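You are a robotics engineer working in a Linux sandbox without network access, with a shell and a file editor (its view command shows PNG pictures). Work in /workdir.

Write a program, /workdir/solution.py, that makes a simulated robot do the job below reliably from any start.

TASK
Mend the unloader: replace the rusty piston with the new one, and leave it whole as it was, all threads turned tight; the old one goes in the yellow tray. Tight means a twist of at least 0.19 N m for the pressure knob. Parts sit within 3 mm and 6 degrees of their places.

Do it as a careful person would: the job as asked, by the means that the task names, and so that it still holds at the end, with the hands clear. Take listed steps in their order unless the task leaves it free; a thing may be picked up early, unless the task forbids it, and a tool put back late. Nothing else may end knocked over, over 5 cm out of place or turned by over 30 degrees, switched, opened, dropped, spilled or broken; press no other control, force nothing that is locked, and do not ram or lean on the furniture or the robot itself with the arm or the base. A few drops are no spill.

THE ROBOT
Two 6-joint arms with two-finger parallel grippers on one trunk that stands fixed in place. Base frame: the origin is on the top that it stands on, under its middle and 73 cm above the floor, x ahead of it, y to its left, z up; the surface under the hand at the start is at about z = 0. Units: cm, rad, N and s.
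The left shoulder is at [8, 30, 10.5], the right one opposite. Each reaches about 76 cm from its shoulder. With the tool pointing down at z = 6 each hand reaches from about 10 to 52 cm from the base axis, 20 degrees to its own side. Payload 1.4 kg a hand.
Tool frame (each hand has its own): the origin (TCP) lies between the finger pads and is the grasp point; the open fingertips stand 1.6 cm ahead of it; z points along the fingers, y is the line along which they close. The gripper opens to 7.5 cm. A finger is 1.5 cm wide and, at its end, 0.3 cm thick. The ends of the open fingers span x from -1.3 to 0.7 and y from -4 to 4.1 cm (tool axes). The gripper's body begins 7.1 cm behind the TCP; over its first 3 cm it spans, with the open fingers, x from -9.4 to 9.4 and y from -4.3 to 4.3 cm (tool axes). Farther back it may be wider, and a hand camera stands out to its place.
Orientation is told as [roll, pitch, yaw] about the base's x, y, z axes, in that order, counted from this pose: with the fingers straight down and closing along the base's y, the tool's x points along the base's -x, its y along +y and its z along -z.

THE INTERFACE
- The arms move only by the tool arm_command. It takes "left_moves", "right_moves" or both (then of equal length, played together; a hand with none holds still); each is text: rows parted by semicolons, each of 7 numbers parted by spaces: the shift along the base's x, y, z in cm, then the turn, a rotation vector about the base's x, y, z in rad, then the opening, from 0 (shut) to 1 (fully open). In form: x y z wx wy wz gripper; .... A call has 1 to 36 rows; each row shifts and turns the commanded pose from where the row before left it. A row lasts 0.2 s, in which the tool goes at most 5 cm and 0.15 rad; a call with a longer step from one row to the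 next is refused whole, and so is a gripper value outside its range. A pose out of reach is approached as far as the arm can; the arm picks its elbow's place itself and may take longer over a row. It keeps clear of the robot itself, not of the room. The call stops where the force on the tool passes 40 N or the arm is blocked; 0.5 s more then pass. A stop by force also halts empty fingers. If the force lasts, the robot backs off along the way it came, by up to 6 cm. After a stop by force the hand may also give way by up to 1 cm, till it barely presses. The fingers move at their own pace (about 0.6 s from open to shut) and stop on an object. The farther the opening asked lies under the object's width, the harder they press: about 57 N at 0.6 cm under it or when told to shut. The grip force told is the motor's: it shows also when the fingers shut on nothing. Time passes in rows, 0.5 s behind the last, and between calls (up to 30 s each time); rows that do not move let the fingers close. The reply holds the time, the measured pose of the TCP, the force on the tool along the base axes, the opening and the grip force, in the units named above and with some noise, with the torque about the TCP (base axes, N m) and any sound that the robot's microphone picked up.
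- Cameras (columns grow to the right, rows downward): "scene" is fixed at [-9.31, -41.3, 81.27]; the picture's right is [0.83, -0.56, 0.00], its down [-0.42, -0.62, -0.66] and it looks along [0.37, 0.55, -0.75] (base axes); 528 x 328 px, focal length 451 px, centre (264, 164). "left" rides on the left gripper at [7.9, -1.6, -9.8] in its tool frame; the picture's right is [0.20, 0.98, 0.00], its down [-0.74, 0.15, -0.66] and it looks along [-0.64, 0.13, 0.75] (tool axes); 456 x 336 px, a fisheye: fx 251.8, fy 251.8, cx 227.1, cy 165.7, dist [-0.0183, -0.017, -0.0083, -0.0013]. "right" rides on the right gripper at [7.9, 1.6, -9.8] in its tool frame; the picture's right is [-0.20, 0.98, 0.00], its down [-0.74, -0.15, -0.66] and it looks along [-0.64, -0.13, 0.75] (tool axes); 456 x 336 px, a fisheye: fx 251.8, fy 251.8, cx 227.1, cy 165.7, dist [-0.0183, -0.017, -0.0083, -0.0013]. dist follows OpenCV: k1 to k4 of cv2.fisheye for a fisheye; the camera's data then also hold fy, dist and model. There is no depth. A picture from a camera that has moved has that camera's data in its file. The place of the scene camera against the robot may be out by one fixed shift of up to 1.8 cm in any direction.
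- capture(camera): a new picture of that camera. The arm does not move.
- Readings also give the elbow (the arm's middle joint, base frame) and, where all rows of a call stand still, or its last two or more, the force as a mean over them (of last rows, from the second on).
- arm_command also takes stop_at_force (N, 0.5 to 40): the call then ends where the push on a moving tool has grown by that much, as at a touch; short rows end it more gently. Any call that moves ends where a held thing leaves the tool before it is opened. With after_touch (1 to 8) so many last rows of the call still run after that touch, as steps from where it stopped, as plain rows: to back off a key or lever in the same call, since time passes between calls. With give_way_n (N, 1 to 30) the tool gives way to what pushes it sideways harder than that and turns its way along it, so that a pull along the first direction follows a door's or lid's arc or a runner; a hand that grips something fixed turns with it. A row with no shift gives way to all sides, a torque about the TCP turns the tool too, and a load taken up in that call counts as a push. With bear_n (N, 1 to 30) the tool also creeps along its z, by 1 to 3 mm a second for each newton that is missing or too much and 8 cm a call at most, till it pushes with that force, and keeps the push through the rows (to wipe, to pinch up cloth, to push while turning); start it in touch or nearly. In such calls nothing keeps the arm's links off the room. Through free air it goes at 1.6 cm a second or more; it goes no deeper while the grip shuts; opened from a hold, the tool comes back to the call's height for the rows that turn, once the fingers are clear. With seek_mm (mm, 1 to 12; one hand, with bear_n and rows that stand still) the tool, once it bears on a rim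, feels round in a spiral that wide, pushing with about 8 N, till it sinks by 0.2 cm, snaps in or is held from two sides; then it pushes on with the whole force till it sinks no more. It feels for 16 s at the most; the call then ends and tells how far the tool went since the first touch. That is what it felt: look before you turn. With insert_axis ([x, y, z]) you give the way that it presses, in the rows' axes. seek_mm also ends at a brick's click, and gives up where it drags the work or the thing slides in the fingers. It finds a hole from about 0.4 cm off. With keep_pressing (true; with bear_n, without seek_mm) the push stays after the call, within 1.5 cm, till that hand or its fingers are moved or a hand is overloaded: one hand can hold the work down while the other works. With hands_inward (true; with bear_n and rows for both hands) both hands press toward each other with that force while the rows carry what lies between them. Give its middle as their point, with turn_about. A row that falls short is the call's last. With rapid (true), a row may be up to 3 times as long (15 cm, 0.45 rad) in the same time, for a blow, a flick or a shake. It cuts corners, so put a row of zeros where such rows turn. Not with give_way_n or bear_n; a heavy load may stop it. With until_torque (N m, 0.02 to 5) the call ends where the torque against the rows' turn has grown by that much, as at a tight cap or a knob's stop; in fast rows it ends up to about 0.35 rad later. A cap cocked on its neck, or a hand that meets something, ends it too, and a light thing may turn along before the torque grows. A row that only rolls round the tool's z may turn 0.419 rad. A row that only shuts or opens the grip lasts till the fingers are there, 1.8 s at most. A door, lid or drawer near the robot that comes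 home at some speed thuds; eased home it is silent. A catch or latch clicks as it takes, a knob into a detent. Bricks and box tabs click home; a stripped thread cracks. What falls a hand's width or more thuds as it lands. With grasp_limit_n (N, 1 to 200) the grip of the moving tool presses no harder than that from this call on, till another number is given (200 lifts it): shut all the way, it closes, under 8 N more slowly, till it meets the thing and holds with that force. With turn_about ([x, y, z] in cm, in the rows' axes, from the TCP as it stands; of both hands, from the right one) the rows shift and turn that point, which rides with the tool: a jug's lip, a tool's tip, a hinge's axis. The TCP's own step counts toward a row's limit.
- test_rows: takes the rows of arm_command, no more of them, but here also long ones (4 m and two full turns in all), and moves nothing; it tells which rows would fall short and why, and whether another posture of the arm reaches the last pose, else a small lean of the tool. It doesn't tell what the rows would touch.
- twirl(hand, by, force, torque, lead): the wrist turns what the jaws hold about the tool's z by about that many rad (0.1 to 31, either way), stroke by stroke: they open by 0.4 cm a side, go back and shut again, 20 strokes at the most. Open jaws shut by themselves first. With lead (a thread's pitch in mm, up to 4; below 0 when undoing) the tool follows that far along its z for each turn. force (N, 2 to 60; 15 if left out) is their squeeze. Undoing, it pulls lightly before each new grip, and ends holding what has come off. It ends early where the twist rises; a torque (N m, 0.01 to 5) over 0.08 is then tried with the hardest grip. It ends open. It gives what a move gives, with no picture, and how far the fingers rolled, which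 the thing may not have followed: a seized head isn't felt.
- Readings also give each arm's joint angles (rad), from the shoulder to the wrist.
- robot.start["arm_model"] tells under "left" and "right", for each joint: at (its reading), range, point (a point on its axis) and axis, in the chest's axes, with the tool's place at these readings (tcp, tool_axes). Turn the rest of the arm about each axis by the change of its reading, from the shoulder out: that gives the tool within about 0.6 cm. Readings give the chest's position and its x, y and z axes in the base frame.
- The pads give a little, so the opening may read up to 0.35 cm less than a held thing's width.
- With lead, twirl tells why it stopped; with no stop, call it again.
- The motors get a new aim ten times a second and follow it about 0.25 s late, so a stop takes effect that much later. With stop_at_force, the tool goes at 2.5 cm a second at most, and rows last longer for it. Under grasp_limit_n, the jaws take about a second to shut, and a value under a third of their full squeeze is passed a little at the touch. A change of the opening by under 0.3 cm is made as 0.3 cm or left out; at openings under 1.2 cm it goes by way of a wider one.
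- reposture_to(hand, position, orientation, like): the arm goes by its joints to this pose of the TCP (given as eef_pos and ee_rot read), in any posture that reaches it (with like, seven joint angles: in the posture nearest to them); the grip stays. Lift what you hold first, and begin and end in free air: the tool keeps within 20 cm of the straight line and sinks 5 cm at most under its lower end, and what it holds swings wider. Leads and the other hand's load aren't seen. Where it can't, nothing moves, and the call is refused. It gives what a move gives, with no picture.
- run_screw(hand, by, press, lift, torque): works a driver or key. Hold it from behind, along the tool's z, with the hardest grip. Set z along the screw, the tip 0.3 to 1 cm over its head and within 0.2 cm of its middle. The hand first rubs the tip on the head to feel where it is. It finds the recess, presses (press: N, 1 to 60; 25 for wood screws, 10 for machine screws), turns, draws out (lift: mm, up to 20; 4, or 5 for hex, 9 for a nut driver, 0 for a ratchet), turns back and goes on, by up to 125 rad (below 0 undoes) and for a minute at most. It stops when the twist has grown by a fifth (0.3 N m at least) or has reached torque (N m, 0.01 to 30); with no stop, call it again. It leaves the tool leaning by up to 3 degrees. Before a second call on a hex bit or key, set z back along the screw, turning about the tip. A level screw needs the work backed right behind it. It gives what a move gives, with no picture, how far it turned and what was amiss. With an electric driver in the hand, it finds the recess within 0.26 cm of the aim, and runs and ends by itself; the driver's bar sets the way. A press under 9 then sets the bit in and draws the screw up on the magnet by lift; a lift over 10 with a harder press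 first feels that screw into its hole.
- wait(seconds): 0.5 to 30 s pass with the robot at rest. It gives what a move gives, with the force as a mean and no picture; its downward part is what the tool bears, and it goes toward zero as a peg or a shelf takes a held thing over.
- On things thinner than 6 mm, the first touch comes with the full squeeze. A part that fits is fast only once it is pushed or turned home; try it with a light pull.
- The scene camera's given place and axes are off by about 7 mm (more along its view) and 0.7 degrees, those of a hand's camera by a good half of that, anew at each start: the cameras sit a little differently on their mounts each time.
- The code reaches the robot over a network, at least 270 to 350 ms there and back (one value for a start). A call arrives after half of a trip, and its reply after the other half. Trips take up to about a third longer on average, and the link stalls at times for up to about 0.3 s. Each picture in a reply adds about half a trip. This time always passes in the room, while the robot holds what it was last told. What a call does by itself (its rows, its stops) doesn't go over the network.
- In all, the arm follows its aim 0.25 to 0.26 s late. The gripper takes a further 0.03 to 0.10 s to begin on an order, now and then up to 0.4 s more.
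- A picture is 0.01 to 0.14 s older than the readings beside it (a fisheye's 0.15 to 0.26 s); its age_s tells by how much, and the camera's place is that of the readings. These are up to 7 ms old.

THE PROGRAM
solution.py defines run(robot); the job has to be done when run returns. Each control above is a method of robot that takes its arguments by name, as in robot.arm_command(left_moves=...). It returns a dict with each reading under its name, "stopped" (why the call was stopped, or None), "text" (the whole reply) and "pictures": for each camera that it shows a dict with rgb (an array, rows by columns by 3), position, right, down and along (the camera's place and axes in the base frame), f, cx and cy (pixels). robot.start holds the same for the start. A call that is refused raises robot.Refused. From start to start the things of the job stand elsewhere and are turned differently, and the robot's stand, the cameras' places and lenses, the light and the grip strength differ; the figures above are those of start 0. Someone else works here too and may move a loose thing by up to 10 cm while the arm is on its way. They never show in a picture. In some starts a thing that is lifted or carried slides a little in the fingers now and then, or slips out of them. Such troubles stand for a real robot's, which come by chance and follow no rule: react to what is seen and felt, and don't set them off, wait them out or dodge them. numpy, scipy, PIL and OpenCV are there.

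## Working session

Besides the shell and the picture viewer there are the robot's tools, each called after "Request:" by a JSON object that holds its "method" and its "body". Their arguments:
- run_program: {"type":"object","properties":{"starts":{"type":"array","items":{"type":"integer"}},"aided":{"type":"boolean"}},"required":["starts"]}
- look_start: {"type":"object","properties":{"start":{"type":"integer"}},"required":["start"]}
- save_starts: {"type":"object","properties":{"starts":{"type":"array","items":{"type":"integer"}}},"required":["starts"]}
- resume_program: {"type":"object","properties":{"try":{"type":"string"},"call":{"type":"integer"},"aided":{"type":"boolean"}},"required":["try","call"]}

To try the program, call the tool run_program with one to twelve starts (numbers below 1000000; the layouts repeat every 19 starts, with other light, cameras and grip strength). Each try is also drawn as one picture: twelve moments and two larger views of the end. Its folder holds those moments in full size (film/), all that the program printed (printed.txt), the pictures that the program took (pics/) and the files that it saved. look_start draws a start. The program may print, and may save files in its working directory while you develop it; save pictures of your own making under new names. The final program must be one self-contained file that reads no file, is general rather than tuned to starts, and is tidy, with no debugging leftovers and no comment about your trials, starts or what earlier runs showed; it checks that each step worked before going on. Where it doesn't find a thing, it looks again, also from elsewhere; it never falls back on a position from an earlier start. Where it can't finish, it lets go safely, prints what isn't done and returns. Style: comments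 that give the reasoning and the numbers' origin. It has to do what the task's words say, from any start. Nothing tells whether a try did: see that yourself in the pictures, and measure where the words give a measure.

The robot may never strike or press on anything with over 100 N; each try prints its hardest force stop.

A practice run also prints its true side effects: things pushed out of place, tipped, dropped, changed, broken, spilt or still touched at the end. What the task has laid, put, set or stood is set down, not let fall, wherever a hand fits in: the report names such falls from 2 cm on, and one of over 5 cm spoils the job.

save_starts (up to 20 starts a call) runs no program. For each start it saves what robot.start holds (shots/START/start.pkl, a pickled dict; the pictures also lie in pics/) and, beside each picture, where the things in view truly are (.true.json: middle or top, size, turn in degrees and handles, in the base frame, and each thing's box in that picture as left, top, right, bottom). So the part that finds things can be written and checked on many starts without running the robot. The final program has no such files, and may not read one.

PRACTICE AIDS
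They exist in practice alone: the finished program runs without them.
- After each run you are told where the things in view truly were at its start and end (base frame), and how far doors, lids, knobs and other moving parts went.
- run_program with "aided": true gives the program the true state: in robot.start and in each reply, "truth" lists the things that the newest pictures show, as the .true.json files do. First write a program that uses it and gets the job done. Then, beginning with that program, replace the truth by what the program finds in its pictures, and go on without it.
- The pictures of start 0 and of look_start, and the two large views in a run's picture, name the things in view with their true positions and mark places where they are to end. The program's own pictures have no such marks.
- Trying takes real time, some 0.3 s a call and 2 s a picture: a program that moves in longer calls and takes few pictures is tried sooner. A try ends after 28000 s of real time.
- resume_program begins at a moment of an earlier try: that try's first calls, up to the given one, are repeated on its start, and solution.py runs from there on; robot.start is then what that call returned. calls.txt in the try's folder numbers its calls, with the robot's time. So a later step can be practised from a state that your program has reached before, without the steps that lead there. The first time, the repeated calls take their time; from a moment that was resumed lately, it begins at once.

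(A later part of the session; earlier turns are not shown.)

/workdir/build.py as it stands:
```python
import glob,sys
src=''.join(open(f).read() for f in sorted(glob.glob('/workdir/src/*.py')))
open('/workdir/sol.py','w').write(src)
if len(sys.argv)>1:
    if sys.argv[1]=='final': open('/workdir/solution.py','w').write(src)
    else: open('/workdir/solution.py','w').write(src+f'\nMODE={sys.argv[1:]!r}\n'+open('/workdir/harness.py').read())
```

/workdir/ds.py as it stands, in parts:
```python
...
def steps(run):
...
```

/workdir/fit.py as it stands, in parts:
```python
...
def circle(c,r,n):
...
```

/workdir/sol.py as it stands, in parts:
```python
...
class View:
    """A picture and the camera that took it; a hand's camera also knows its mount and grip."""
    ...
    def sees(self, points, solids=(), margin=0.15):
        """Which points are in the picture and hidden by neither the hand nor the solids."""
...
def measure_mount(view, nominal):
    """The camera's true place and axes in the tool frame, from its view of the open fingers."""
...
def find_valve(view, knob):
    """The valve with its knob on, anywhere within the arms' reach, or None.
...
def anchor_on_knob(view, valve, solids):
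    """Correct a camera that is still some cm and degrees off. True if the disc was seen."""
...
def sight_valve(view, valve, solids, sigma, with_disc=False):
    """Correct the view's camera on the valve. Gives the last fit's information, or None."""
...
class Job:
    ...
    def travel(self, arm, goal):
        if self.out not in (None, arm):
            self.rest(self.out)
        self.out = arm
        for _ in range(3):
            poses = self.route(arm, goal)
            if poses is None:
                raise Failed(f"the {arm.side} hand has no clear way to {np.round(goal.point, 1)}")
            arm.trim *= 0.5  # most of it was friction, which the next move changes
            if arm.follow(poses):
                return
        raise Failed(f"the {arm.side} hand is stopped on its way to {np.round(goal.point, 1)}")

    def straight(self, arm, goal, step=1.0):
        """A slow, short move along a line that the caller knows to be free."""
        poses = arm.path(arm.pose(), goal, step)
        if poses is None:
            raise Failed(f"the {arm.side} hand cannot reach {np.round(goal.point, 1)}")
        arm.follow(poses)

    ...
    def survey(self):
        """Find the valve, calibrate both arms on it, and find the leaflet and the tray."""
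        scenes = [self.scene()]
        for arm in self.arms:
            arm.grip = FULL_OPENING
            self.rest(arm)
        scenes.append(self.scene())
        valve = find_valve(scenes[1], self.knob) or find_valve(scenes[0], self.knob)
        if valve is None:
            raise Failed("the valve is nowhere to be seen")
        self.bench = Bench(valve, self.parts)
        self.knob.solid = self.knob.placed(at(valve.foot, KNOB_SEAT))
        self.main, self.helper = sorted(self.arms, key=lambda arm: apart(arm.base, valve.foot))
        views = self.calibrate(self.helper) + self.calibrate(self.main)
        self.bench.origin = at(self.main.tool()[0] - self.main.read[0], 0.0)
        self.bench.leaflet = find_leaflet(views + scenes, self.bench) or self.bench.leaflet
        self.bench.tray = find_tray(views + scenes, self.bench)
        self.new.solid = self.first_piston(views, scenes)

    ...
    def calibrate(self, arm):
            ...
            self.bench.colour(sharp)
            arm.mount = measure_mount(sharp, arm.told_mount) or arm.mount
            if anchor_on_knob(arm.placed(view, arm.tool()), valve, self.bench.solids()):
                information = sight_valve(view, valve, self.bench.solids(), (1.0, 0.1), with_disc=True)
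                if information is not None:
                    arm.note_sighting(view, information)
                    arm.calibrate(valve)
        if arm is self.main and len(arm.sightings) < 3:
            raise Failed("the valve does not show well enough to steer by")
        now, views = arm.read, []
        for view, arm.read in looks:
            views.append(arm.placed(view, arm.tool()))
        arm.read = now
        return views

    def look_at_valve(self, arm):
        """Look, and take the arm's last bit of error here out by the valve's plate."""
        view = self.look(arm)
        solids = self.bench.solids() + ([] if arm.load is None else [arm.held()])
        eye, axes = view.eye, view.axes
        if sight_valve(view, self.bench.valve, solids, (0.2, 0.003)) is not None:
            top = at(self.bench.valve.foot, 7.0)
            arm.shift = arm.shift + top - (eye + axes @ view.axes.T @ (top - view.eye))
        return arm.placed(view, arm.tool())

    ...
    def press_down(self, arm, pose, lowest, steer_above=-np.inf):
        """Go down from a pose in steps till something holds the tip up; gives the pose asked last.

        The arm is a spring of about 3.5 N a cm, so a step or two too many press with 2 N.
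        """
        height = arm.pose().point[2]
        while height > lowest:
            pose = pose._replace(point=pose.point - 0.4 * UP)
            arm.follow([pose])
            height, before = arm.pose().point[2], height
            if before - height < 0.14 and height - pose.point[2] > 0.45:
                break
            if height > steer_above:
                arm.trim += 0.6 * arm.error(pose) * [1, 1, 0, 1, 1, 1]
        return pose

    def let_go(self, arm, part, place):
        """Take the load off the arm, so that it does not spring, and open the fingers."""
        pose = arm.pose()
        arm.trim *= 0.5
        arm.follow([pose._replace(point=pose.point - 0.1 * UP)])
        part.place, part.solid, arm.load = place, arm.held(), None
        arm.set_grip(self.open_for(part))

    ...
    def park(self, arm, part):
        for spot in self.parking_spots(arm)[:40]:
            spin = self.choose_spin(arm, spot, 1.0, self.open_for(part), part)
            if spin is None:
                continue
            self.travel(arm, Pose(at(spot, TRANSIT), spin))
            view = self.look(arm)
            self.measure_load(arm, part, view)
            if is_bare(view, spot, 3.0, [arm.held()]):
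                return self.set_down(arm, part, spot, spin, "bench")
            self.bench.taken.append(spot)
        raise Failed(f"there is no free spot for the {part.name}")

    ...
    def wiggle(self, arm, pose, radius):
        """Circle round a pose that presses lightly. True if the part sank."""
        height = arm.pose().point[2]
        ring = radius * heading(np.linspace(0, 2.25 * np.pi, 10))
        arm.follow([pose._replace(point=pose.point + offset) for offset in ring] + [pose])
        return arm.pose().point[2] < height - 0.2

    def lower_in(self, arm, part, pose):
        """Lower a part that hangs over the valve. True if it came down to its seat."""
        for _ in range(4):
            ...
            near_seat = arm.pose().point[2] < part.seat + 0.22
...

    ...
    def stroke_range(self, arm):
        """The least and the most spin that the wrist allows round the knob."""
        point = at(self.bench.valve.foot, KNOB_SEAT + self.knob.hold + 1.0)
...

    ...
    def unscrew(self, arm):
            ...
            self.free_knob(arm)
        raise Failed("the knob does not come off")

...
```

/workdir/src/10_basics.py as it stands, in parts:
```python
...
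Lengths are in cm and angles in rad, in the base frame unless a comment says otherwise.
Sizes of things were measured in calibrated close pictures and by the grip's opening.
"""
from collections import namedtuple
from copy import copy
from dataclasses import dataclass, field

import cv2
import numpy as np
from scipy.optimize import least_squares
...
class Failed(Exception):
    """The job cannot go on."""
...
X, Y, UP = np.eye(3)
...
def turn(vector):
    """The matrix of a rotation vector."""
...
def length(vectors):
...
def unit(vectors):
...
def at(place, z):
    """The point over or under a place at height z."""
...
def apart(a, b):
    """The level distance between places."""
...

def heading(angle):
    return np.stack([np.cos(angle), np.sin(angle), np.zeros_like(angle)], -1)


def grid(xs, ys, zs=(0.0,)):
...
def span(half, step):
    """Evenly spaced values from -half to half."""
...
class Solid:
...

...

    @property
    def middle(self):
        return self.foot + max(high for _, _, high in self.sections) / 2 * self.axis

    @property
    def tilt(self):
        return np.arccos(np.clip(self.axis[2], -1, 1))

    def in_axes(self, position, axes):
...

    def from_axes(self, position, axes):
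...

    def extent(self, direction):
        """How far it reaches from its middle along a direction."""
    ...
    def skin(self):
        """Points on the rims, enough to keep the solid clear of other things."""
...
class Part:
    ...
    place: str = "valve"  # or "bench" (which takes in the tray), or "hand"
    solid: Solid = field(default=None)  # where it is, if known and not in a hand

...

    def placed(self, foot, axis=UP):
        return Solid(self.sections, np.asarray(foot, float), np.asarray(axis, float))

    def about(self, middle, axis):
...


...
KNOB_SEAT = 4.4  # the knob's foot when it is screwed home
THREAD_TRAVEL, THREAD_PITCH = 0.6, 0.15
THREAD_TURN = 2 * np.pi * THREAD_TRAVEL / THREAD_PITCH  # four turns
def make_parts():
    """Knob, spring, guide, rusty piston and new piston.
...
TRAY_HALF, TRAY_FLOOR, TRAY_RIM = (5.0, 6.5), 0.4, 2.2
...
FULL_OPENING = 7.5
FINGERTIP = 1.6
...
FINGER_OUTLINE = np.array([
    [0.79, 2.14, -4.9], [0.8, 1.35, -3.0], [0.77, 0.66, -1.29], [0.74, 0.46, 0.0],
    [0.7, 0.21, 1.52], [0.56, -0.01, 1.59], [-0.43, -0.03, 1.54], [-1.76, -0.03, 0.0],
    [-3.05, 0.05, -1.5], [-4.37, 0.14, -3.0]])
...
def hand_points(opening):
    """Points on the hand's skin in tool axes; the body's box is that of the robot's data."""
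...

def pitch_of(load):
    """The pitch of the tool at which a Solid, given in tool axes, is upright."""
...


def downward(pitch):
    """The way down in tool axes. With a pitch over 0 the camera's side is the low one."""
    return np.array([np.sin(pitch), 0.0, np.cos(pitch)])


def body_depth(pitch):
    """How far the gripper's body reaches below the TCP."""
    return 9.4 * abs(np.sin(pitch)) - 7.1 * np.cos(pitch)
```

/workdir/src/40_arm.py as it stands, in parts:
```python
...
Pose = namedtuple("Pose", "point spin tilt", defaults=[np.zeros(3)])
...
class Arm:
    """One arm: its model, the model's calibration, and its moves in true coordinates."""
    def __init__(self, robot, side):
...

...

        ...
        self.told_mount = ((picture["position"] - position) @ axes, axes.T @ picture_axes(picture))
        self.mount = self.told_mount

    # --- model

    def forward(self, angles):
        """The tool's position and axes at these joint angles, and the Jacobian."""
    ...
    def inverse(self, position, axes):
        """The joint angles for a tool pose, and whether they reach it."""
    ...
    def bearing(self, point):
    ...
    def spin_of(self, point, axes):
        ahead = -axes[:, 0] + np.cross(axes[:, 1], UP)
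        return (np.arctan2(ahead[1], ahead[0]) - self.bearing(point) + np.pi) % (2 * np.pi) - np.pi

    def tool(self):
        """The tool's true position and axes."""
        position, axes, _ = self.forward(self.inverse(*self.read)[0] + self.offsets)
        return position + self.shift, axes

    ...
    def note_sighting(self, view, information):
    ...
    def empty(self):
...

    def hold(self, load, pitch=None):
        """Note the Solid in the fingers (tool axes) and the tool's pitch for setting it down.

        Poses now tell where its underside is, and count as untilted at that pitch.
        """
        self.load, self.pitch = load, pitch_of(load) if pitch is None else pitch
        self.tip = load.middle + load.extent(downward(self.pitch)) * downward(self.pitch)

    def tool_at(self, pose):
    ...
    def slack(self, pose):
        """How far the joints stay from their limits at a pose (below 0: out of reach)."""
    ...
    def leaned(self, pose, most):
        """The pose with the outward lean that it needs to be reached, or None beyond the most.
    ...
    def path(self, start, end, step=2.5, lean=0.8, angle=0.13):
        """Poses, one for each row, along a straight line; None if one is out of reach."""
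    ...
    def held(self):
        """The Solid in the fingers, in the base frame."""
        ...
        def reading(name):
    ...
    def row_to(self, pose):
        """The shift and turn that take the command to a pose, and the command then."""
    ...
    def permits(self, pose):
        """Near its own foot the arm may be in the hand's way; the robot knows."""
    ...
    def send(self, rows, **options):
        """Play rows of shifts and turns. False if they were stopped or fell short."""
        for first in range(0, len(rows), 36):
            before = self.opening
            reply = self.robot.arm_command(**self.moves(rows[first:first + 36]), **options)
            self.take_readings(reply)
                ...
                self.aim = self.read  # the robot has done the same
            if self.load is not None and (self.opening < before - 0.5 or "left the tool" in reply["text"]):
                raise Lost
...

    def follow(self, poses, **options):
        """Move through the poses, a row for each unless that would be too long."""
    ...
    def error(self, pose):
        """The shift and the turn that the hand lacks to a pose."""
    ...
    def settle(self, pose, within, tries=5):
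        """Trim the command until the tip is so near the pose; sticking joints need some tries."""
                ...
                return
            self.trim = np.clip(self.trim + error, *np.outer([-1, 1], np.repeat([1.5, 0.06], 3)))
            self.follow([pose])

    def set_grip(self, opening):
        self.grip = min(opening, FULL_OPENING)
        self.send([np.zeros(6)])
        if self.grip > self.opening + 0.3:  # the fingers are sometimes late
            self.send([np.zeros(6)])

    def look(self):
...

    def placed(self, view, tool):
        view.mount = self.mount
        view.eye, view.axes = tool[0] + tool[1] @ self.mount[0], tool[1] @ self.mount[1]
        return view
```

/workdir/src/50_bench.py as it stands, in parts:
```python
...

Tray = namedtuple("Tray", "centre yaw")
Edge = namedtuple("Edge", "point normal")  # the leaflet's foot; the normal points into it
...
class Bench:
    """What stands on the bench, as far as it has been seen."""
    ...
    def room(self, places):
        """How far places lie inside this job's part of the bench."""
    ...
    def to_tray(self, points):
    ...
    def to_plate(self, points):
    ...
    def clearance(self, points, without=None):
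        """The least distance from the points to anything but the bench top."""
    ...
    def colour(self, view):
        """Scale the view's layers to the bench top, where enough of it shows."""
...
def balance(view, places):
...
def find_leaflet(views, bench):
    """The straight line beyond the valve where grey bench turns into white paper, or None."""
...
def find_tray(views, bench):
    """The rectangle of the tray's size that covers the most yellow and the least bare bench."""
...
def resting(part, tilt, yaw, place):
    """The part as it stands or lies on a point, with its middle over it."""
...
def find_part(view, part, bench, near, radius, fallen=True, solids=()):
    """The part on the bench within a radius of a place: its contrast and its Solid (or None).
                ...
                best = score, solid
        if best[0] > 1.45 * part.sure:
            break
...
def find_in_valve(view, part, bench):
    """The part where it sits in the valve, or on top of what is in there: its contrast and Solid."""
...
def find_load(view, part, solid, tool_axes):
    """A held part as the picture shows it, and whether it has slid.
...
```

```bash
cd /workdir && cp src/60_job.py old_60_job.txt && python - <<'E'
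import re
p='src/10_basics.py'; s=open(p).read()
i=s.index('def pitch_of(load):')
s=s[:i]+'''def downward(pitch):
    """The way down in tool axes. With a pitch over 0 the camera's side is the low one."""
    return np.array([np.sin(pitch), 0.0, np.cos(pitch)])


def finger_depth(pitch):
    return (FINGER_OUTLINE @ downward(pitch)).max()


def least_height(pitch):
    """How high the TCP has to stay over a floor, for the fingers' sake and for the body's."""
    return max(finger_depth(pitch) + 0.15, 9.4 * abs(np.sin(pitch)) - 7.1 * np.cos(pitch) + 0.7)


def landing(part, load):
    """The tool's pitch for setting a load (a Solid in tool axes) down, and the tilt that it then has.

    That is the most upright of its resting tilts that the hand can give it. None of the
    parts tips over from 0.2 rad, so that much may be left for it to rock the rest of the way.
    """
    upright = np.arctan2(-load.axis[0], -load.axis[2])
    for tilt in (0.0, *part.tilts):
        for lacking in (0.0, 0.1, 0.2):
            pitch = upright - np.sign(upright) * (tilt + lacking)
            depth = load.middle @ downward(pitch) + load.extent(downward(pitch))
            if abs(pitch) < 0.9 and depth > least_height(pitch) - 0.1:
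                return pitch, tilt
    return 0.0, load.tilt
'''
s=s.replace('''    def placed(self, foot, axis=UP):''','''    @property
    def opening(self):
        """An opening that leaves 1.3 cm on each side of its widest place."""
        return 2 * max(radius for radius, _, _ in self.sections) + 2.6

    def placed(self, foot, axis=UP):''')
s=s.replace('''def heading(angle):''','''def wrapped(angle, period=2 * np.pi):
    return (angle + period / 2) % period - period / 2


def heading(angle):''')
s=s.replace('''from collections import namedtuple
from copy import copy
from dataclasses import dataclass, field
''','''from collections import namedtuple
from contextlib import suppress
from copy import copy
from dataclasses import dataclass
from itertools import chain, product
''').replace("solid: Solid = field(default=None)  #","solid: Solid = None  #")
open(p,'w').write(s)

p='src/40_arm.py'; s=open(p).read()
s=s.replace('''        return (np.arctan2(ahead[1], ahead[0]) - self.bearing(point) + np.pi) % (2 * np.pi) - np.pi''','''        return wrapped(np.arctan2(ahead[1], ahead[0]) - self.bearing(point))''')
s=s.replace('''    def hold(self, load, pitch=None):
        """Note the Solid in the fingers (tool axes) and the tool's pitch for setting it down.

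        Poses now tell where its underside is, and count as untilted at that pitch.
        """
        self.load, self.pitch = load, pitch_of(load) if pitch is None else pitch
''','''    def hold(self, part, load):
        """Note the Solid in the fingers (tool axes).

        Poses now tell where its underside is, and count as untilted at the pitch for setting it down.
        """
        self.load, self.pitch = load, landing(part, load)[0]
''')
s=s.replace('''            before = self.opening
            reply =''','''            reply =''').replace('''(self.opening < before - 0.5 or "left the tool" in reply["text"])''','''(self.opening < 0.5 or "left the tool" in reply["text"])''')
s=s.replace('''            self.trim = np.clip(self.trim + error, *np.outer([-1, 1], np.repeat([1.5, 0.06], 3)))
''','''            unexplained = error - self.row_to(pose)[0]
            self.trim = np.clip(self.trim + unexplained, *np.outer([-1, 1], np.repeat([1.5, 0.06], 3)))
''')
s=s.replace('''    def set_grip(self, opening):
        self.grip = min(opening, FULL_OPENING)
        self.send([np.zeros(6)])
        if self.grip > self.opening + 0.3:  # the fingers are sometimes late
            self.send([np.zeros(6)])
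''','''    def set_grip(self, opening, expected=None):
        self.grip = opening
        for _ in range(2):  # the fingers are sometimes late
            self.send([np.zeros(6)])
            if abs(self.opening - (expected or opening)) < 0.22:
                return True
        return False
''')
s=s.replace('''        self.mount = self.told_mount

''','''        self.mount, self.first_view = self.told_mount, View(picture)

''')
s=s.replace('''    def placed(self, view, tool):
        view.mount = self.mount
''','''    def view_from(self, pose):
        """A View that serves to tell what the camera would see from a pose."""
        view = self.placed(copy(self.first_view), self.tool_at(pose))
        view.opening = FULL_OPENING
        return view

    def placed(self, view, tool):
        view.mount = self.mount
''')
open(p,'w').write(s)
E
cat > src/55_plan.py <<'E'


# ----------------------------------------------------------------------------- planning

TRANSIT = 7.0  # nothing travels lower, since the knob (6 cm) may have been moved into the way
SPINS = span(1.8, 0.15)  # the wrist rolls 2.06 either way
LEANS = (0.3, 0.5, 0.7, -0.3, -0.5, -0.7)  # beyond these the gripper's body is lower than the fingers

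# The way that the hand points, its pitch, and how far it is open before it shuts.
Grasp = namedtuple("Grasp", "arm yaw pitch opening")


def raised(arm, pose, height):
    """The pose moved up or down till the lowest point of hand and load is at a height."""
    return pose._replace(point=pose.point + (height - arm.skin(pose)[:, 2].min()) * UP)


def route(bench, arm, goal):
    """Up, across and down to the goal, as low as is clear of everything; or None."""
    here, opening = arm.pose(), max(arm.opening, arm.grip)
    lowest = max(raised(arm, pose, TRANSIT).point[2] for pose in (here, goal))
    for margin in (1.2, 0.3):
        for height in np.arange(max(lowest, min(here.point[2], goal.point[2])), 24.0, 1.0):
            up, over = (pose._replace(point=at(pose.point, max(height, pose.point[2]))) for pose in (here, goal))
            probes = arm.path(up, over, step=1.0)
            if probes is None:
                break
            skins = (arm.skin(pose, opening) for pose in probes[1:] or probes)
            if all(skin[:, 2].min() > TRANSIT - 0.5 and bench.clearance(skin) > margin for skin in skins):
                legs = [arm.path(here, up, step=1.5), arm.path(up, over), arm.path(over, goal, step=1.5)]
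                # A row of standstill at each corner keeps the lagging arm from cutting it.
                return None if None in legs else [pose for leg in legs for pose in leg + leg[-1:]]
    return None


def merit(bench, arm, pose, part, opening, rise):
    """How good a pose is for taking or leaving a part; None if the hand does not reach it,
    does not fit there or cannot rise from it."""
    above = arm.leaned(pose._replace(point=pose.point + rise * UP), 0.25) if arm.slack(pose) > 0.03 else None
    if above is None:
        return None
    position, axes = arm.tool_at(pose)
    # The camera's line of sight to the fingers must be free as well.
    sight = np.linspace(0.45, 1.0, 8)[:, None] * arm.mount[0]
    gap = bench.clearance(position + np.vstack([hand_points(opening), sight]) @ axes.T, without=part)
    if apart(pose.point, bench.valve.foot) < 1.0:
        gap = min(gap, 0.2)  # in the valve the fingertips come that near its neck at any spin
    elif gap < 0.4:
        return None
    return (min(gap, 2.0) - 12 * length(above.tilt - pose.tilt) - length(pose.tilt)
            - 0.15 * abs(pose.spin - arm.pose().spin) - 0.1 * abs(pose.spin))


def ranked(bench, arm, poses, part, opening, rise=1.0):
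    """The numbers of the poses that will do, the best first."""
    merits = {n: merit(bench, arm, pose, part, opening, rise) for n, pose in enumerate(poses) if pose is not None}
    for n in sorted((n for n in merits if merits[n] is not None), key=lambda n: -merits[n]):
        if arm.permits(poses[n]):
            yield n


def grasp_pose(grasp, part, solid):
    """The empty hand's pose round a part on the bench; None if the fingers cannot get low enough."""
    yaw = grasp.yaw
    if abs(solid.axis[2]) < 0.99:  # the fingers close across its axis
        yaw += wrapped(np.arctan2(solid.axis[1], solid.axis[0]) - yaw, np.pi)
    tilt = -grasp.pitch * heading(yaw + np.pi / 2)
    point = solid.foot + part.hold * UP
    if solid.tilt > 0.1 or grasp.pitch:
        pinch, floor = solid.foot + part.pinch * solid.axis, solid.middle[2] - solid.extent(-UP)
        point = pinch + 0.6 * turn(tilt) @ UP
        point[2] = max(point[2], floor + least_height(grasp.pitch))
        if point[2] - finger_depth(grasp.pitch) > pinch[2] - 0.35:
            return None
    return Pose(point, wrapped(yaw - grasp.arm.bearing(point)), tilt)


def best_grasp(bench, arm, part, solid, pitches):
    """An arm's best grasp at one of the pitches, or None. On a fallen part a lean has to right it."""
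    bare = copy(arm)
    bare.empty()
    yaws = arm.bearing(solid.middle) + SPINS
    if abs(solid.axis[2]) < 0.99:
        yaws = np.arctan2(solid.axis[1], solid.axis[0]) + np.array([0.0, np.pi])
    for opening in (part.opening, part.opening - 1.4):
        grasps, poses = [], []
        for yaw, pitch in product(yaws, pitches):
            grasp = Grasp(arm, yaw, pitch, opening)
            pose = grasp_pose(grasp, part, solid)
            if pose is not None and (not pitch or landing(part, solid.in_axes(*bare.tool_at(pose)))[1]
                                     < max(solid.tilt - 0.3, 0.1)):
                grasps.append(grasp)
                poses.append(pose)
        for n in ranked(bench, bare, poses, part, opening):
            return grasps[n]
    return None


def plan_grasp(bench, arms, part, solid, direct=False):
    """The grasp that best helps to get a part upright into the first of the arms, or None.

    A standing part is taken from above: by that arm, or by the other to pass it on; beyond
    their reach, with a lean. A fallen one is taken with a lean towards its top, so that the
    opposite lean stands it up; failing that from above, to lay it down turned. With direct,
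    only the first of these ways counts.
    """
    if solid.tilt < 0.1:
        ways = [(arms[0], [0.0])] if direct else [(arm, pitches) for pitches in ([0.0], LEANS) for arm in arms]
    else:
        ways = [(arm, pitches) for pitches in (LEANS, [0.0])[:2 - direct] for arm in arms]
    return next(filter(None, (best_grasp(bench, arm, part, solid, pitches) for arm, pitches in ways)), None)


def landed(arm, part, pose):
    """The Solid that the load will be when it has been let go at a pose."""
    solid = arm.load.from_axes(*arm.tool_at(pose))
    return resting(part, landing(part, arm.load)[1], np.arctan2(solid.axis[1], solid.axis[0]), pose.point)


def parking_pose(bench, arm, part, arms):
    """Where to set the load down: clear of all else, near the valve, and fit for the next grasp."""
    spots = bench.places(1.5)
    gaps = [bench.room(spots) - 4.5, bench.to_tray(spots) - 3.0, bench.to_plate(spots) - 3.5,
            apart(spots, bench.valve.foot) - 8.0]
    gap = np.min(gaps + [apart(spots, other.solid.middle) - 5.0 for other in bench.parts if other.solid], 0)
    # An arm works best from 20 to 38 cm from its foot.
    strain = sum(np.maximum(abs(apart(spots, user.base) - 29.0) - 9.0, 0) for user in {arm, arms[0]})
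    order = np.argsort(0.2 * apart(spots, bench.valve.foot) + 0.25 * strain - np.minimum(gap, 2.5))
    for spot in spots[order[gap[order] > 0]][:80]:
        poses = [Pose(spot, spin) for spin in SPINS]
        for n in ranked(bench, arm, poses, part, part.opening):
            solid = landed(arm, part, poses[n])
            if plan_grasp(bench, arms, part, solid, direct=True):
                return poses[n]
            if abs(solid.axis[2]) > 0.99:  # another spin would leave it just the same
                break
    return None


def tray_pose(bench, arm, part):
    """Where to set the load down in the tray, as near its middle as the arm reaches; or None."""
    offsets = grid(span(2.0, 1.0), span(3.5, 1.75), [TRAY_FLOOR]) @ turn(bench.tray.yaw * UP).T
    for lean, offset in product((0.0, 0.3), offsets[np.argsort(length(offsets))]):
        poses = [arm.leaned(Pose(bench.tray.centre + offset, spin), lean) for spin in SPINS]
        for n in ranked(bench, arm, poses, part, part.opening):
            return poses[n]
    return None


def viewpoints(bench, arms, places):
    """Poses from which a hand's camera looks over the bench: arm, pose and which places show well."""
    for arm, place, spin in product(arms, bench.places(6.0), (0.0, 1.3, -1.3)):
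        pose = arm.leaned(Pose(at(place, 12.0), spin), 0.6) if 20 < apart(place, arm.base) < 50 else None
        if pose is not None and bench.clearance(arm.skin(pose, FULL_OPENING)) > 1.5:
            view = arm.view_from(pose)
            # At 28 cm a pixel is 1.1 mm, a tenth of the piston's stem.
            yield arm, pose, view.sees(places + UP, bench.solids(), 1.0) & (length(places - view.eye) < 28)
E
cat > src/60_job.py <<'E'


# ------------------------------------------------------------------------------ the job

TIGHT = 0.5  # N m read at the wrist: the 0.19 asked for, plus the joint's friction, plus margin


class Job:
    def __init__(self, robot):
        self.robot = robot
        self.arms = [Arm(robot, "left"), Arm(robot, "right")]
        self.knob, self.spring, self.guide, self.old, self.new = self.parts = make_parts()
        self.bench = self.main = None
        self.out = None  # the arm that is over the bench; the other one keeps to its rest pose
        self.steps = ([(part, "bench") for part in (self.knob, self.spring, self.guide)] + [(self.old, "tray")]
                      + [(part, "valve") for part in (self.new, self.guide, self.spring, self.knob)])

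    def mend(self):
        self.survey()
        while self.steps:
            self.bring(*self.steps[0])
            self.steps.pop(0)

    def bring(self, part, goal):
        """Get a part to the bench, the tray or the valve. What is held awkwardly, or by the
        wrong hand, is set down on the way and taken anew."""
        for _ in range(12):
            if goal == "bench" == part.place:
                return
            target = self.bench.tray.centre if goal == "tray" else self.bench.valve.foot
            arms = sorted(self.arms, key=lambda arm: apart(arm.base, target))
            try:
                arm = self.take_from_valve(part) if part.place == "valve" else self.take_from_bench(part, arms)
                if arm is None:
                    continue
                if goal == "tray" and self.scrap(arm, part) or goal == "valve" and self.insert(arm, part):
                    return
                if part.place == "hand":
                    self.park(arm, part, arms)
            except Lost:
                self.recover(part)
        raise Failed(f"the {part.name} does not get to the {goal}")

    def withdraw(self):
        """Set down whatever a hand still holds, and get the hands clear."""
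        arm, troubles = self.out, (Failed, Lost, self.robot.Refused)
        for part in self.parts:
            if part.place == "hand" and apart(arm.pose().point, self.bench.valve.foot) > 1.0:
                with suppress(*troubles):
                    self.park(arm, part, [arm])
            if part.place == "hand":
                with suppress(*troubles):
                    self.press_down(arm, arm.pose(), -0.8)
                with suppress(*troubles):
                    self.let_go(arm, part, "bench")
        if arm is not None:
            with suppress(*troubles):
                self.rest(arm)

    # --- getting about

    def rest(self, arm):
        """Fold an arm up in front of its own shoulder, out of the other one's way."""
        pose = Pose(at(arm.base + [15.0, 3.0 * np.sign(arm.base[1]), 0.0], 16.0), 0.0)
        if self.out is arm:
            self.travel(arm, pose)
            self.out = None
        else:
            self.straight(arm, pose, 3.5)

    def travel(self, arm, goal):
        if self.out not in (None, arm):
            self.rest(self.out)
        self.out = arm
        for _ in range(3):
            poses = route(self.bench, arm, goal)
            if poses is None:
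                raise Failed(f"the {arm.side} hand has no clear way to {np.round(goal.point, 1)}")
            arm.trim *= 0.5  # most of it was friction, which the next move changes
            if arm.follow(poses):
                return
        raise Failed(f"the {arm.side} hand is stopped on its way to {np.round(goal.point, 1)}")

    def straight(self, arm, goal, step=1.0):
        """A slow move along a line that the caller knows to be free."""
        poses = arm.path(arm.pose(), goal, step)
        if poses is None:
            raise Failed(f"the {arm.side} hand cannot reach {np.round(goal.point, 1)}")
        arm.follow(poses)

    def rise(self, arm, height):
        """Straight up, till the lowest point of hand and load is at a height."""
        self.straight(arm, raised(arm, arm.pose(), height))

    def valve_spin(self, arm, part, point):
        """The best spin for lifting a part out of the valve or lowering it in."""
        poses = [Pose(point, spin) for spin in SPINS]
        for n in ranked(self.bench, arm, poses, part, part.opening, part.clear - part.seat + 0.6):
            return poses[n].spin
        raise Failed("the valve is out of reach")

    # --- looking

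    def coloured(self, view):
        if self.bench is not None:
            return self.bench.colour(view)
        places = grid(np.arange(10.0, 36.0), span(20.0, 1.0))
        balance(view, places[view.sees(places)])
        return view

    def look(self, arm):
        return self.coloured(arm.look())

    def scene(self):
        return self.coloured(View(self.robot.capture(camera="scene")["pictures"]["scene"]))

    def survey(self):
        """Find the valve, calibrate both arms on it, and find the leaflet, the tray and the new piston."""
        scenes = [self.scene()]
        for arm in self.arms:
            arm.grip = FULL_OPENING
            self.rest(arm)
        scenes.insert(0, self.scene())
        valve = next(filter(None, (find_valve(view, self.knob) for view in chain(scenes, self.glances()))), None)
        if valve is None:
            raise Failed("the valve is nowhere to be seen")
        self.bench = Bench(valve, self.parts)
        for part in (self.spring, self.guide, self.old):
            part.solid = part.placed(at(valve.foot, part.seat))
        self.knob.solid = self.knob.placed(at(valve.foot, KNOB_SEAT))
        self.main, helper = sorted(self.arms, key=lambda arm: apart(arm.base, valve.foot))
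        views = self.calibrate(helper) + self.calibrate(self.main)
        self.bench.origin = at(self.main.tool()[0] - self.main.read[0], 0.0)
        self.bench.leaflet = find_leaflet(views + scenes, self.bench) or self.bench.leaflet
        self.locate_tray(views + scenes, valve.foot)
        sightings = [find_part(view, self.new, self.bench, at(view.eye, 0.0), 35.0, fallen=False) for view in views]
        if not self.locate(self.new, valve.foot, max(sightings, key=lambda sighting: sighting[0])):
            raise Failed("the new piston is nowhere to be seen")

    def glances(self):
        """Pictures of the bench's middle from the resting hands."""
        for arm, spin in product(self.arms, (0.7, 1.3)):
            pose = arm.pose()
            self.straight(arm, Pose(pose.point, -spin * np.sign(arm.base[1])))
            view = self.look(arm)
            self.rest(arm)
            yield view

    def calibrate(self, arm):
        """Look at the valve from all round and fit the arm's model to what it shows. Gives the pictures."""
        valve, looks = self.bench.valve, []
        # The first look is from well clear, as the valve's place may be 3 cm off until then.
        for swing, back, height in ((0.0, 9.0, 16.0), (0.8, 7.0, 13.8), (1.6, 2.5, 13.8), (0.0, 1.0, 13.8),
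                                    (-1.6, 2.5, 13.8), (-0.8, 7.0, 13.8)):
            yaw = arm.bearing(valve.foot) + swing
            point = at(valve.foot - back * heading(yaw), height)
            pose = arm.leaned(Pose(point, yaw - arm.bearing(point)), 0.5 if looks else 0.8)
            if pose is None or self.bench.clearance(arm.skin(pose)) < 1.2 or route(self.bench, arm, pose) is None:
                continue
            self.travel(arm, pose)
            view = self.look(arm)
            looks.append((view, arm.read))
            # In the mean of the pictures the fingers stay sharp and all else blurs.
            mean = copy(view)
            mean.rgb = np.mean([view.rgb for view, _ in looks], 0)
            arm.mount = measure_mount(self.coloured(mean), arm.told_mount) or arm.mount
            if anchor_on_knob(arm.placed(view, arm.tool()), valve, self.bench.solids()):
                information = sight_valve(view, valve, self.bench.solids(), (1.0, 0.1), with_disc=True)
                if information is not None:
                    arm.note_sighting(view, information)
                    arm.calibrate(valve)
        if arm is self.main and len(arm.sightings) < 3:
            raise Failed("the valve does not show well enough to steer by")
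        return [arm.placed(view, arm.tool(read)) for view, read in looks]

    def look_at_valve(self, arm):
        """Look, and take the arm's last bit of error here out by the valve's plate."""
        view = self.look(arm)
        solids = self.bench.solids() + ([] if arm.load is None else [arm.held()])
        eye, axes = view.eye, view.axes
        if sight_valve(view, self.bench.valve, solids, (0.2, 0.003)) is not None:
            top = at(self.bench.valve.foot, 7.0)
            arm.shift = arm.shift + top - (eye + axes @ view.axes.T @ (top - view.eye))
        return arm.placed(view, arm.tool())

    def measure_load(self, arm, part, view):
        if part is not self.old:  # nothing has to fit with that one, and its rust blurs its edges
            arm.hold(part, find_load(view, part, arm.held(), arm.tool()[1])[0].in_axes(*arm.tool()))

    def sweep(self, near):
        """Pictures of the bench, first round a place; in the end each spot has been seen from two sides."""
        places = self.bench.places(2.0)
        worth = np.exp(-apart(places, near) / 10.0)
        options = list(viewpoints(self.bench, [arm for arm in self.arms if arm.load] or self.arms, places))
        for _ in range(min(len(options), 20)):
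            gains = [worth @ shown * (1.0 if arm is self.out else 0.5) for arm, _, shown in options]
            arm, pose, shown = options.pop(np.argmax(gains))
            if arm.load is None:
                arm.grip = FULL_OPENING
            if route(self.bench, arm, pose) is not None:
                self.travel(arm, pose)
                worth[shown] *= 0.1
                yield self.look(arm)

    def locate_tray(self, views, near):
        more = self.sweep(near)
        while (tray := find_tray(views, self.bench)) is None:
            views = views + [next(more, None)]
            if views[-1] is None:
                raise Failed("the yellow tray is nowhere to be seen")
        self.bench.tray = tray

    def locate(self, part, near, best=(0.0, None)):
        """Sweep the bench till a part shows plainly; else its best likeness has to do. False if there is none."""
        views = self.sweep(near)
        while best[0] < PLAIN * part.sure and (view := next(views, None)):
            best = max(best, find_part(view, part, self.bench, at(view.eye, 0.0), 28.0), key=lambda found: found[0])
        part.solid = best[1]
        return part.solid is not None

    def recover(self, part):
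        """Find a part that has slipped out of the fingers or is not where it was."""
        arm, foot = self.out, self.bench.valve.foot
        near = at((part.solid or arm.held()).middle, 0.0)
        arm.empty()
        part.place, part.solid = "bench", None
        arm.set_grip(max(part.opening, arm.opening))
        over_valve = arm is self.main and apart(near, foot) < 3.0
        if over_valve:
            self.travel(arm, Pose(at(foot, part.clear + part.height + FINGERTIP + 0.5), arm.pose().spin))
            score, solid = find_in_valve(self.look_at_valve(arm), part, self.bench)
            if score > IN_VALVE:
                part.place, part.solid = "valve", part.placed(at(foot, part.seat)) if part is self.old else solid
                return
        if not self.locate(part, near):
            if not over_valve:
                raise Failed(f"the {part.name} is lost")
            part.place, part.solid = "valve", part.placed(at(foot, part.seat))  # the fingers will tell

    def notice_changes(self, view, arm, part, place):
        """Someone may have moved the tray or another part to where the hand is about to go down."""
        self.bench.tray = find_tray([view], self.bench) or self.bench.tray
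        for other in self.parts:
            if other.place == "bench" and other is not part and apart(other.solid.middle, place) < 17.0:
                score, solid = find_part(view, other, self.bench, at(place, 0.0), 6.0, fallen=False,
                                         solids=[arm.held()] if arm.load else [])
                if score > PLAIN * other.sure and apart(solid.middle, other.solid.middle) > 2.0:
                    other.solid = solid

    def resight(self, view, part, radius):
        """Note where a part on the bench is now. True if that is about where it was thought to be."""
        known = part.solid
        score, solid = find_part(view, part, self.bench, at(known.middle, 0.0), 2.0)
        if score < PLAIN * part.sure and radius > 2.0:
            score, solid = find_part(view, part, self.bench, at(known.middle, 0.0), radius)
            if solid is None:
                raise Lost
        if solid is not None:
            alike = part is self.spring and solid.axis @ known.axis < 0  # its ends are the same
            part.solid = part.about(solid.middle, -solid.axis) if alike else solid
        return apart(part.solid.middle, known.middle) < 1.2 and part.solid.axis @ known.axis > 0.95

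    # --- taking

    def grasp(self, arm, part):
        """Shut the fingers on a part. True if the grip reads its width; if not, they open again."""
        opening = arm.grip
        if not arm.set_grip(0.0, part.width):
            arm.set_grip(opening)
            return False
        load = part.solid.in_axes(*arm.tool())
        # The fingers centre the part between them and square it to their pads.
        arm.hold(part, part.about(load.middle * [1, 0, 1], unit(load.axis * [1, 0, 1])))
        part.place, part.solid = "hand", None
        return True

    def take_from_valve(self, part):
        """Gives the arm that holds the part, free over the valve."""
        arm, point = self.main, part.solid.foot + part.hold * UP
        pose = Pose(point, -1.7 if part is self.knob else self.valve_spin(arm, part, point))
        arm.grip = part.opening
        self.travel(arm, raised(arm, pose, part.solid.foot[2] + part.height + 1.0))
        self.look_at_valve(arm)
        if part is self.knob:
            self.unscrew(arm)
        else:
            self.straight(arm, pose)
            arm.settle(pose, 0.1)
            self.look_at_valve(arm)
            arm.settle(pose, 0.1)
            if not self.grasp(arm, part):
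                raise Lost
        self.straight(arm, Pose(at(self.bench.valve.foot, part.clear + 0.8), arm.pose().spin), 0.5)
        self.measure_load(arm, part, self.look_at_valve(arm))
        return arm

    def take_from_bench(self, part, arms):
        """Gives the arm that holds the part, or None if the grasp has to be planned anew."""
        grasp = plan_grasp(self.bench, arms, part, part.solid)
        if grasp is None:
            raise Failed(f"no hand can get at the {part.name}")
        arm = grasp.arm
        arm.grip = grasp.opening
        self.travel(arm, raised(arm, grasp_pose(grasp, part, part.solid), TRANSIT + 0.5))
        view = self.look(arm)
        if not self.resight(view, part, 12.0):
            return None
        self.notice_changes(view, arm, part, part.solid.middle)
        pose = grasp_pose(grasp, part, part.solid)
        if pose is None or merit(self.bench, arm, pose, part, grasp.opening, 1.0) is None:
            return None
        self.straight(arm, raised(arm, pose, part.solid.middle[2] + part.solid.extent(UP) + 1.0))
        self.straight(arm, pose)
        arm.settle(pose, 0.15)
        if not self.resight(self.look(arm), part, 2.0):
            return None
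        arm.settle(grasp_pose(grasp, part, part.solid) or pose, 0.12)
        if not self.grasp(arm, part):
            return None
        self.rise(arm, 2.5)
        self.measure_load(arm, part, self.look(arm))
        return arm

    # --- setting down

    def press_down(self, arm, pose, lowest, steer_above=-np.inf):
        """Go down from a pose in steps till something holds the tip up; gives the pose asked last.

        The arm is a spring of about 3.5 N a cm, so a step or two too many press with 2 N.
        """
        height = arm.pose().point[2]
        while height > lowest:
            pose = pose._replace(point=pose.point - 0.4 * UP)
            arm.follow([pose])
            height, before = arm.pose().point[2], height
            if before - height < 0.14 and height - pose.point[2] > 0.45:
                break
            if height > steer_above:
                arm.trim += 0.6 * arm.error(pose) * [1, 1, 0, 1, 1, 1]
        return pose

    def let_go(self, arm, part, place):
        """Take the load off the arm, so that it does not spring, and open the fingers."""
        pose = arm.pose()
        arm.trim *= 0.5
        arm.follow([pose._replace(point=pose.point - 0.1 * UP)])
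        part.place, part.solid = place, arm.held()
        arm.empty()
        arm.set_grip(part.opening)

    def set_down(self, arm, part, choose_pose):
        """Carry the load to where a function says, and set it down if that place still is good
        in a close picture. False if the function knows no place."""
        for _ in range(4):
            pose = choose_pose()
            if pose is None:
                break
            tray = self.bench.tray
            self.travel(arm, raised(arm, pose, TRANSIT))
            view = self.look(arm)
            self.measure_load(arm, part, view)
            self.notice_changes(view, arm, part, pose.point)
            if pose.point[2] > 0:
                self.locate_tray([view], tray.centre)
            spot = self.bench.floor(pose.point)
            free = min(self.bench.clearance(spot + UP * np.ones((1, 1))), 9.0) > 2.0
            if spot[2] != pose.point[2] or not free or merit(self.bench, arm, pose, part, part.opening, 1.0) is None:
                continue
            above = pose._replace(point=spot + 0.7 * UP)
            self.straight(arm, above)
            self.press_down(arm, above, spot[2] - 0.8)
            solid = landed(arm, part, arm.pose()._replace(point=at(arm.pose().point, spot[2])))
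            self.let_go(arm, part, "bench")
            part.solid = solid
            self.rise(arm, TRANSIT + 0.5)
            self.resight(self.look(arm), part, 2.0)
            return True
        return False

    def park(self, arm, part, arms):
        if not self.set_down(arm, part, lambda: parking_pose(self.bench, arm, part, arms)):
            raise Failed(f"there is no free spot for the {part.name}")

    def scrap(self, arm, part):
        """True if the part has been set down in the tray and is seen there."""
        return (self.set_down(arm, part, lambda: tray_pose(self.bench, arm, part))
                and self.bench.to_tray(part.solid.middle - 20 * UP) < -0.8)

    # --- fitting

    def wiggle(self, arm, pose, radius):
        """Circle round a pose that presses lightly. True if the part sank."""
        height = arm.pose().point[2]
        ring = radius * heading(np.linspace(0, 2.25 * np.pi, 10))
        arm.follow([pose._replace(point=pose.point + offset) for offset in ring] + [pose])
        return arm.pose().point[2] < height - 0.2

    def lower_in(self, arm, part, pose):
        """Lower a part that hangs over the valve. True if it came down to its seat."""
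        for _ in range(4):
            pose = self.press_down(arm, pose, part.seat - 0.8, steer_above=part.entry - 0.2)
            near_seat = arm.pose().point[2] < part.seat + 0.22
            # Friction swallows some 1.5 mm of each circle.
            if not any(self.wiggle(arm, pose, radius) for radius in ((0.3,) if near_seat else (0.3, 0.45, 0.6))):
                break
        return abs(arm.pose().point[2] - part.seat) < 0.3

    def holds_squarely(self, arm, part):
        """In any other grasp the fingers would meet the valve before the part is seated."""
        return arm is self.main and abs(arm.pitch) < 0.15 and arm.tip[2] > part.hold - 0.3

    def insert(self, arm, part):
        """Fit a part into the valve. True if it sits, by touch and in the picture."""
        if not self.holds_squarely(arm, part):
            return False
        foot = self.bench.valve.foot
        spin = 1.7 if part is self.knob else self.valve_spin(arm, part, at(foot, part.seat))
        hover = Pose(at(foot, part.clear + 0.7), spin)
        self.travel(arm, hover)
        for _ in range(3):
            for _ in range(2):
                self.measure_load(arm, part, self.look_at_valve(arm))
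                if not self.holds_squarely(arm, part):
                    return False
                arm.settle(arm.leaned(hover, 0.5), 0.08)
            pose = Pose(at(foot, part.entry + 0.7), spin)
            if part.clear > part.entry + 1.0:
                self.straight(arm, pose, 0.4)
            else:
                pose = hover
            if self.lower_in(arm, part, pose):
                break
            self.straight(arm, hover, 0.5)
        else:
            return False
        if part is self.knob:
            home = self.screw_on(arm)
        else:
            self.let_go(arm, part, "valve")
            home, part.solid = True, part.placed(at(foot, part.seat))
        self.rise(arm, part.solid.foot[2] + part.height + 1.0)
        score, solid = find_in_valve(self.look_at_valve(arm), part, self.bench)
        if score > IN_VALVE and solid.foot[2] > part.solid.foot[2] + 0.35:
            home, part.solid = False, solid
        return home

    # --- the knob

    def stroke_range(self, arm):
        """The least and the most spin that the wrist allows round the knob."""
        point = at(self.bench.valve.foot, KNOB_SEAT + self.knob.hold + 1.0)
        spins = [spin for spin in span(2.2, 0.05) if arm.leaned(Pose(point, spin), 0.04) is not None]
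        if not spins:
            raise Failed("the knob is out of reach")
        return spins[0] + 0.1, spins[-1] - 0.1

    def grip_knob(self, arm, spin):
        """Swing the open hand round the knob and take hold of it."""
        pose = Pose(self.knob.solid.foot + self.knob.hold * UP, spin)
        arm.follow(arm.path(arm.pose(), pose, step=1.0, angle=0.3), rapid=True)
        arm.settle(pose, 0.15, tries=2)
        if not self.grasp(arm, self.knob):
            raise Lost

    def free_knob(self, arm, height):
        """Let go of the knob, whose foot now is at this height."""
        self.knob.place, self.knob.solid = "valve", self.knob.placed(at(self.bench.valve.foot, height))
        arm.empty()
        arm.set_grip(FULL_OPENING)

    def unscrew(self, arm):
        """Undo the knob stroke by stroke, till it comes up with the hand."""
        low, high = self.stroke_range(arm)
        for _ in range(14):
            height = self.knob.solid.foot[2]
            self.grip_knob(arm, low)
            start = arm.pose()
            rise = np.clip(self.knob.seat - height, 0, (high - low) / (2 * np.pi) * THREAD_PITCH)
            end = Pose(start.point + rise * UP, high)
            arm.follow(arm.path(start, end, angle=0.25), rapid=True)
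            before = arm.pose().point[2]
            # A pull of about 3 N lifts it once it has left the thread.
            arm.follow(arm.path(end, end._replace(point=end.point + 0.9 * UP), step=0.45))
            if arm.pose().point[2] > before + 0.4:
                return
            self.free_knob(arm, height + rise)
        raise Failed("the knob does not come off")

    def screw_on(self, arm):
        """Turn the held knob till it is tight, and let go. True if that took the whole thread."""
        low, high = self.stroke_range(arm)
        turned = 0.0
        for stroke in range(12):
            if stroke:
                self.grip_knob(arm, high)
            start = arm.pose()
            # It is pressed down lightly, so that the thread takes.
            pose, firm = start._replace(point=start.point - 0.5 * UP), 0
            while pose.spin > low and firm < 2:
                # The wrist twists by 9 N m a rad, and the knob stiffens over its last 0.17 rad.
                # So near the thread's end the steps are shorter than that, and shorter still in it.
                free = THREAD_TURN - 1.0 - turned - (start.spin - pose.spin)
                step = 0.025 if arm.twist > 0.17 else max(free, 0.13)
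                end = pose._replace(spin=max(pose.spin - step, low))
                arm.follow([pose] + arm.path(pose, end, angle=0.25), rapid=True)
                pose, firm = end, firm + 1 if arm.twist > TIGHT else 0
            turned += start.spin - arm.pose().spin
            if firm == 2:
                self.let_go(arm, self.knob, "valve")
            self.free_knob(arm, max(self.knob.seat - turned / (2 * np.pi) * THREAD_PITCH, KNOB_SEAT))
            if firm == 2:
                return turned > THREAD_TURN - np.pi
        return False


def run(robot):
    job = Job(robot)
    try:
        job.mend()
    except (Failed, robot.Refused) as trouble:
        left = ", ".join(f"{part.name} to the {goal}" for part, goal in job.steps)
        print(f"Stopped: {trouble}. Not done: {left}.")
    job.withdraw()
E
python - <<'E'
p='/workdir/src/40_arm.py'; s=open(p).read()
s=s.replace('''    def tool(self):
        """The tool's true position and axes."""
        position, axes, _ = self.forward(self.inverse(*self.read)[0] + self.offsets)''','''    def tool(self, read=None):
        """The tool's true position and axes, now or at an earlier reading."""
        position, axes, _ = self.forward(self.inverse(*(read or self.read))[0] + self.offsets)''')
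open(p,'w').write(s)
p='/workdir/src/50_bench.py'; s=open(p).read()
s=s.replace("if best[0] > 1.45 * part.sure:","if best[0] > PLAIN * part.sure:")
s=s.replace('''Tray = namedtuple(''','''PLAIN = 1.45  # so many times a part's least contrast is more than anything else on the bench has
IN_VALVE = 0.35  # the contrast from which a part counts as seen in the valve

Tray = namedtuple(''')
open(p,'w').write(s)
E
python build.py && python -c "import sol"
```

```text
(no output)
```

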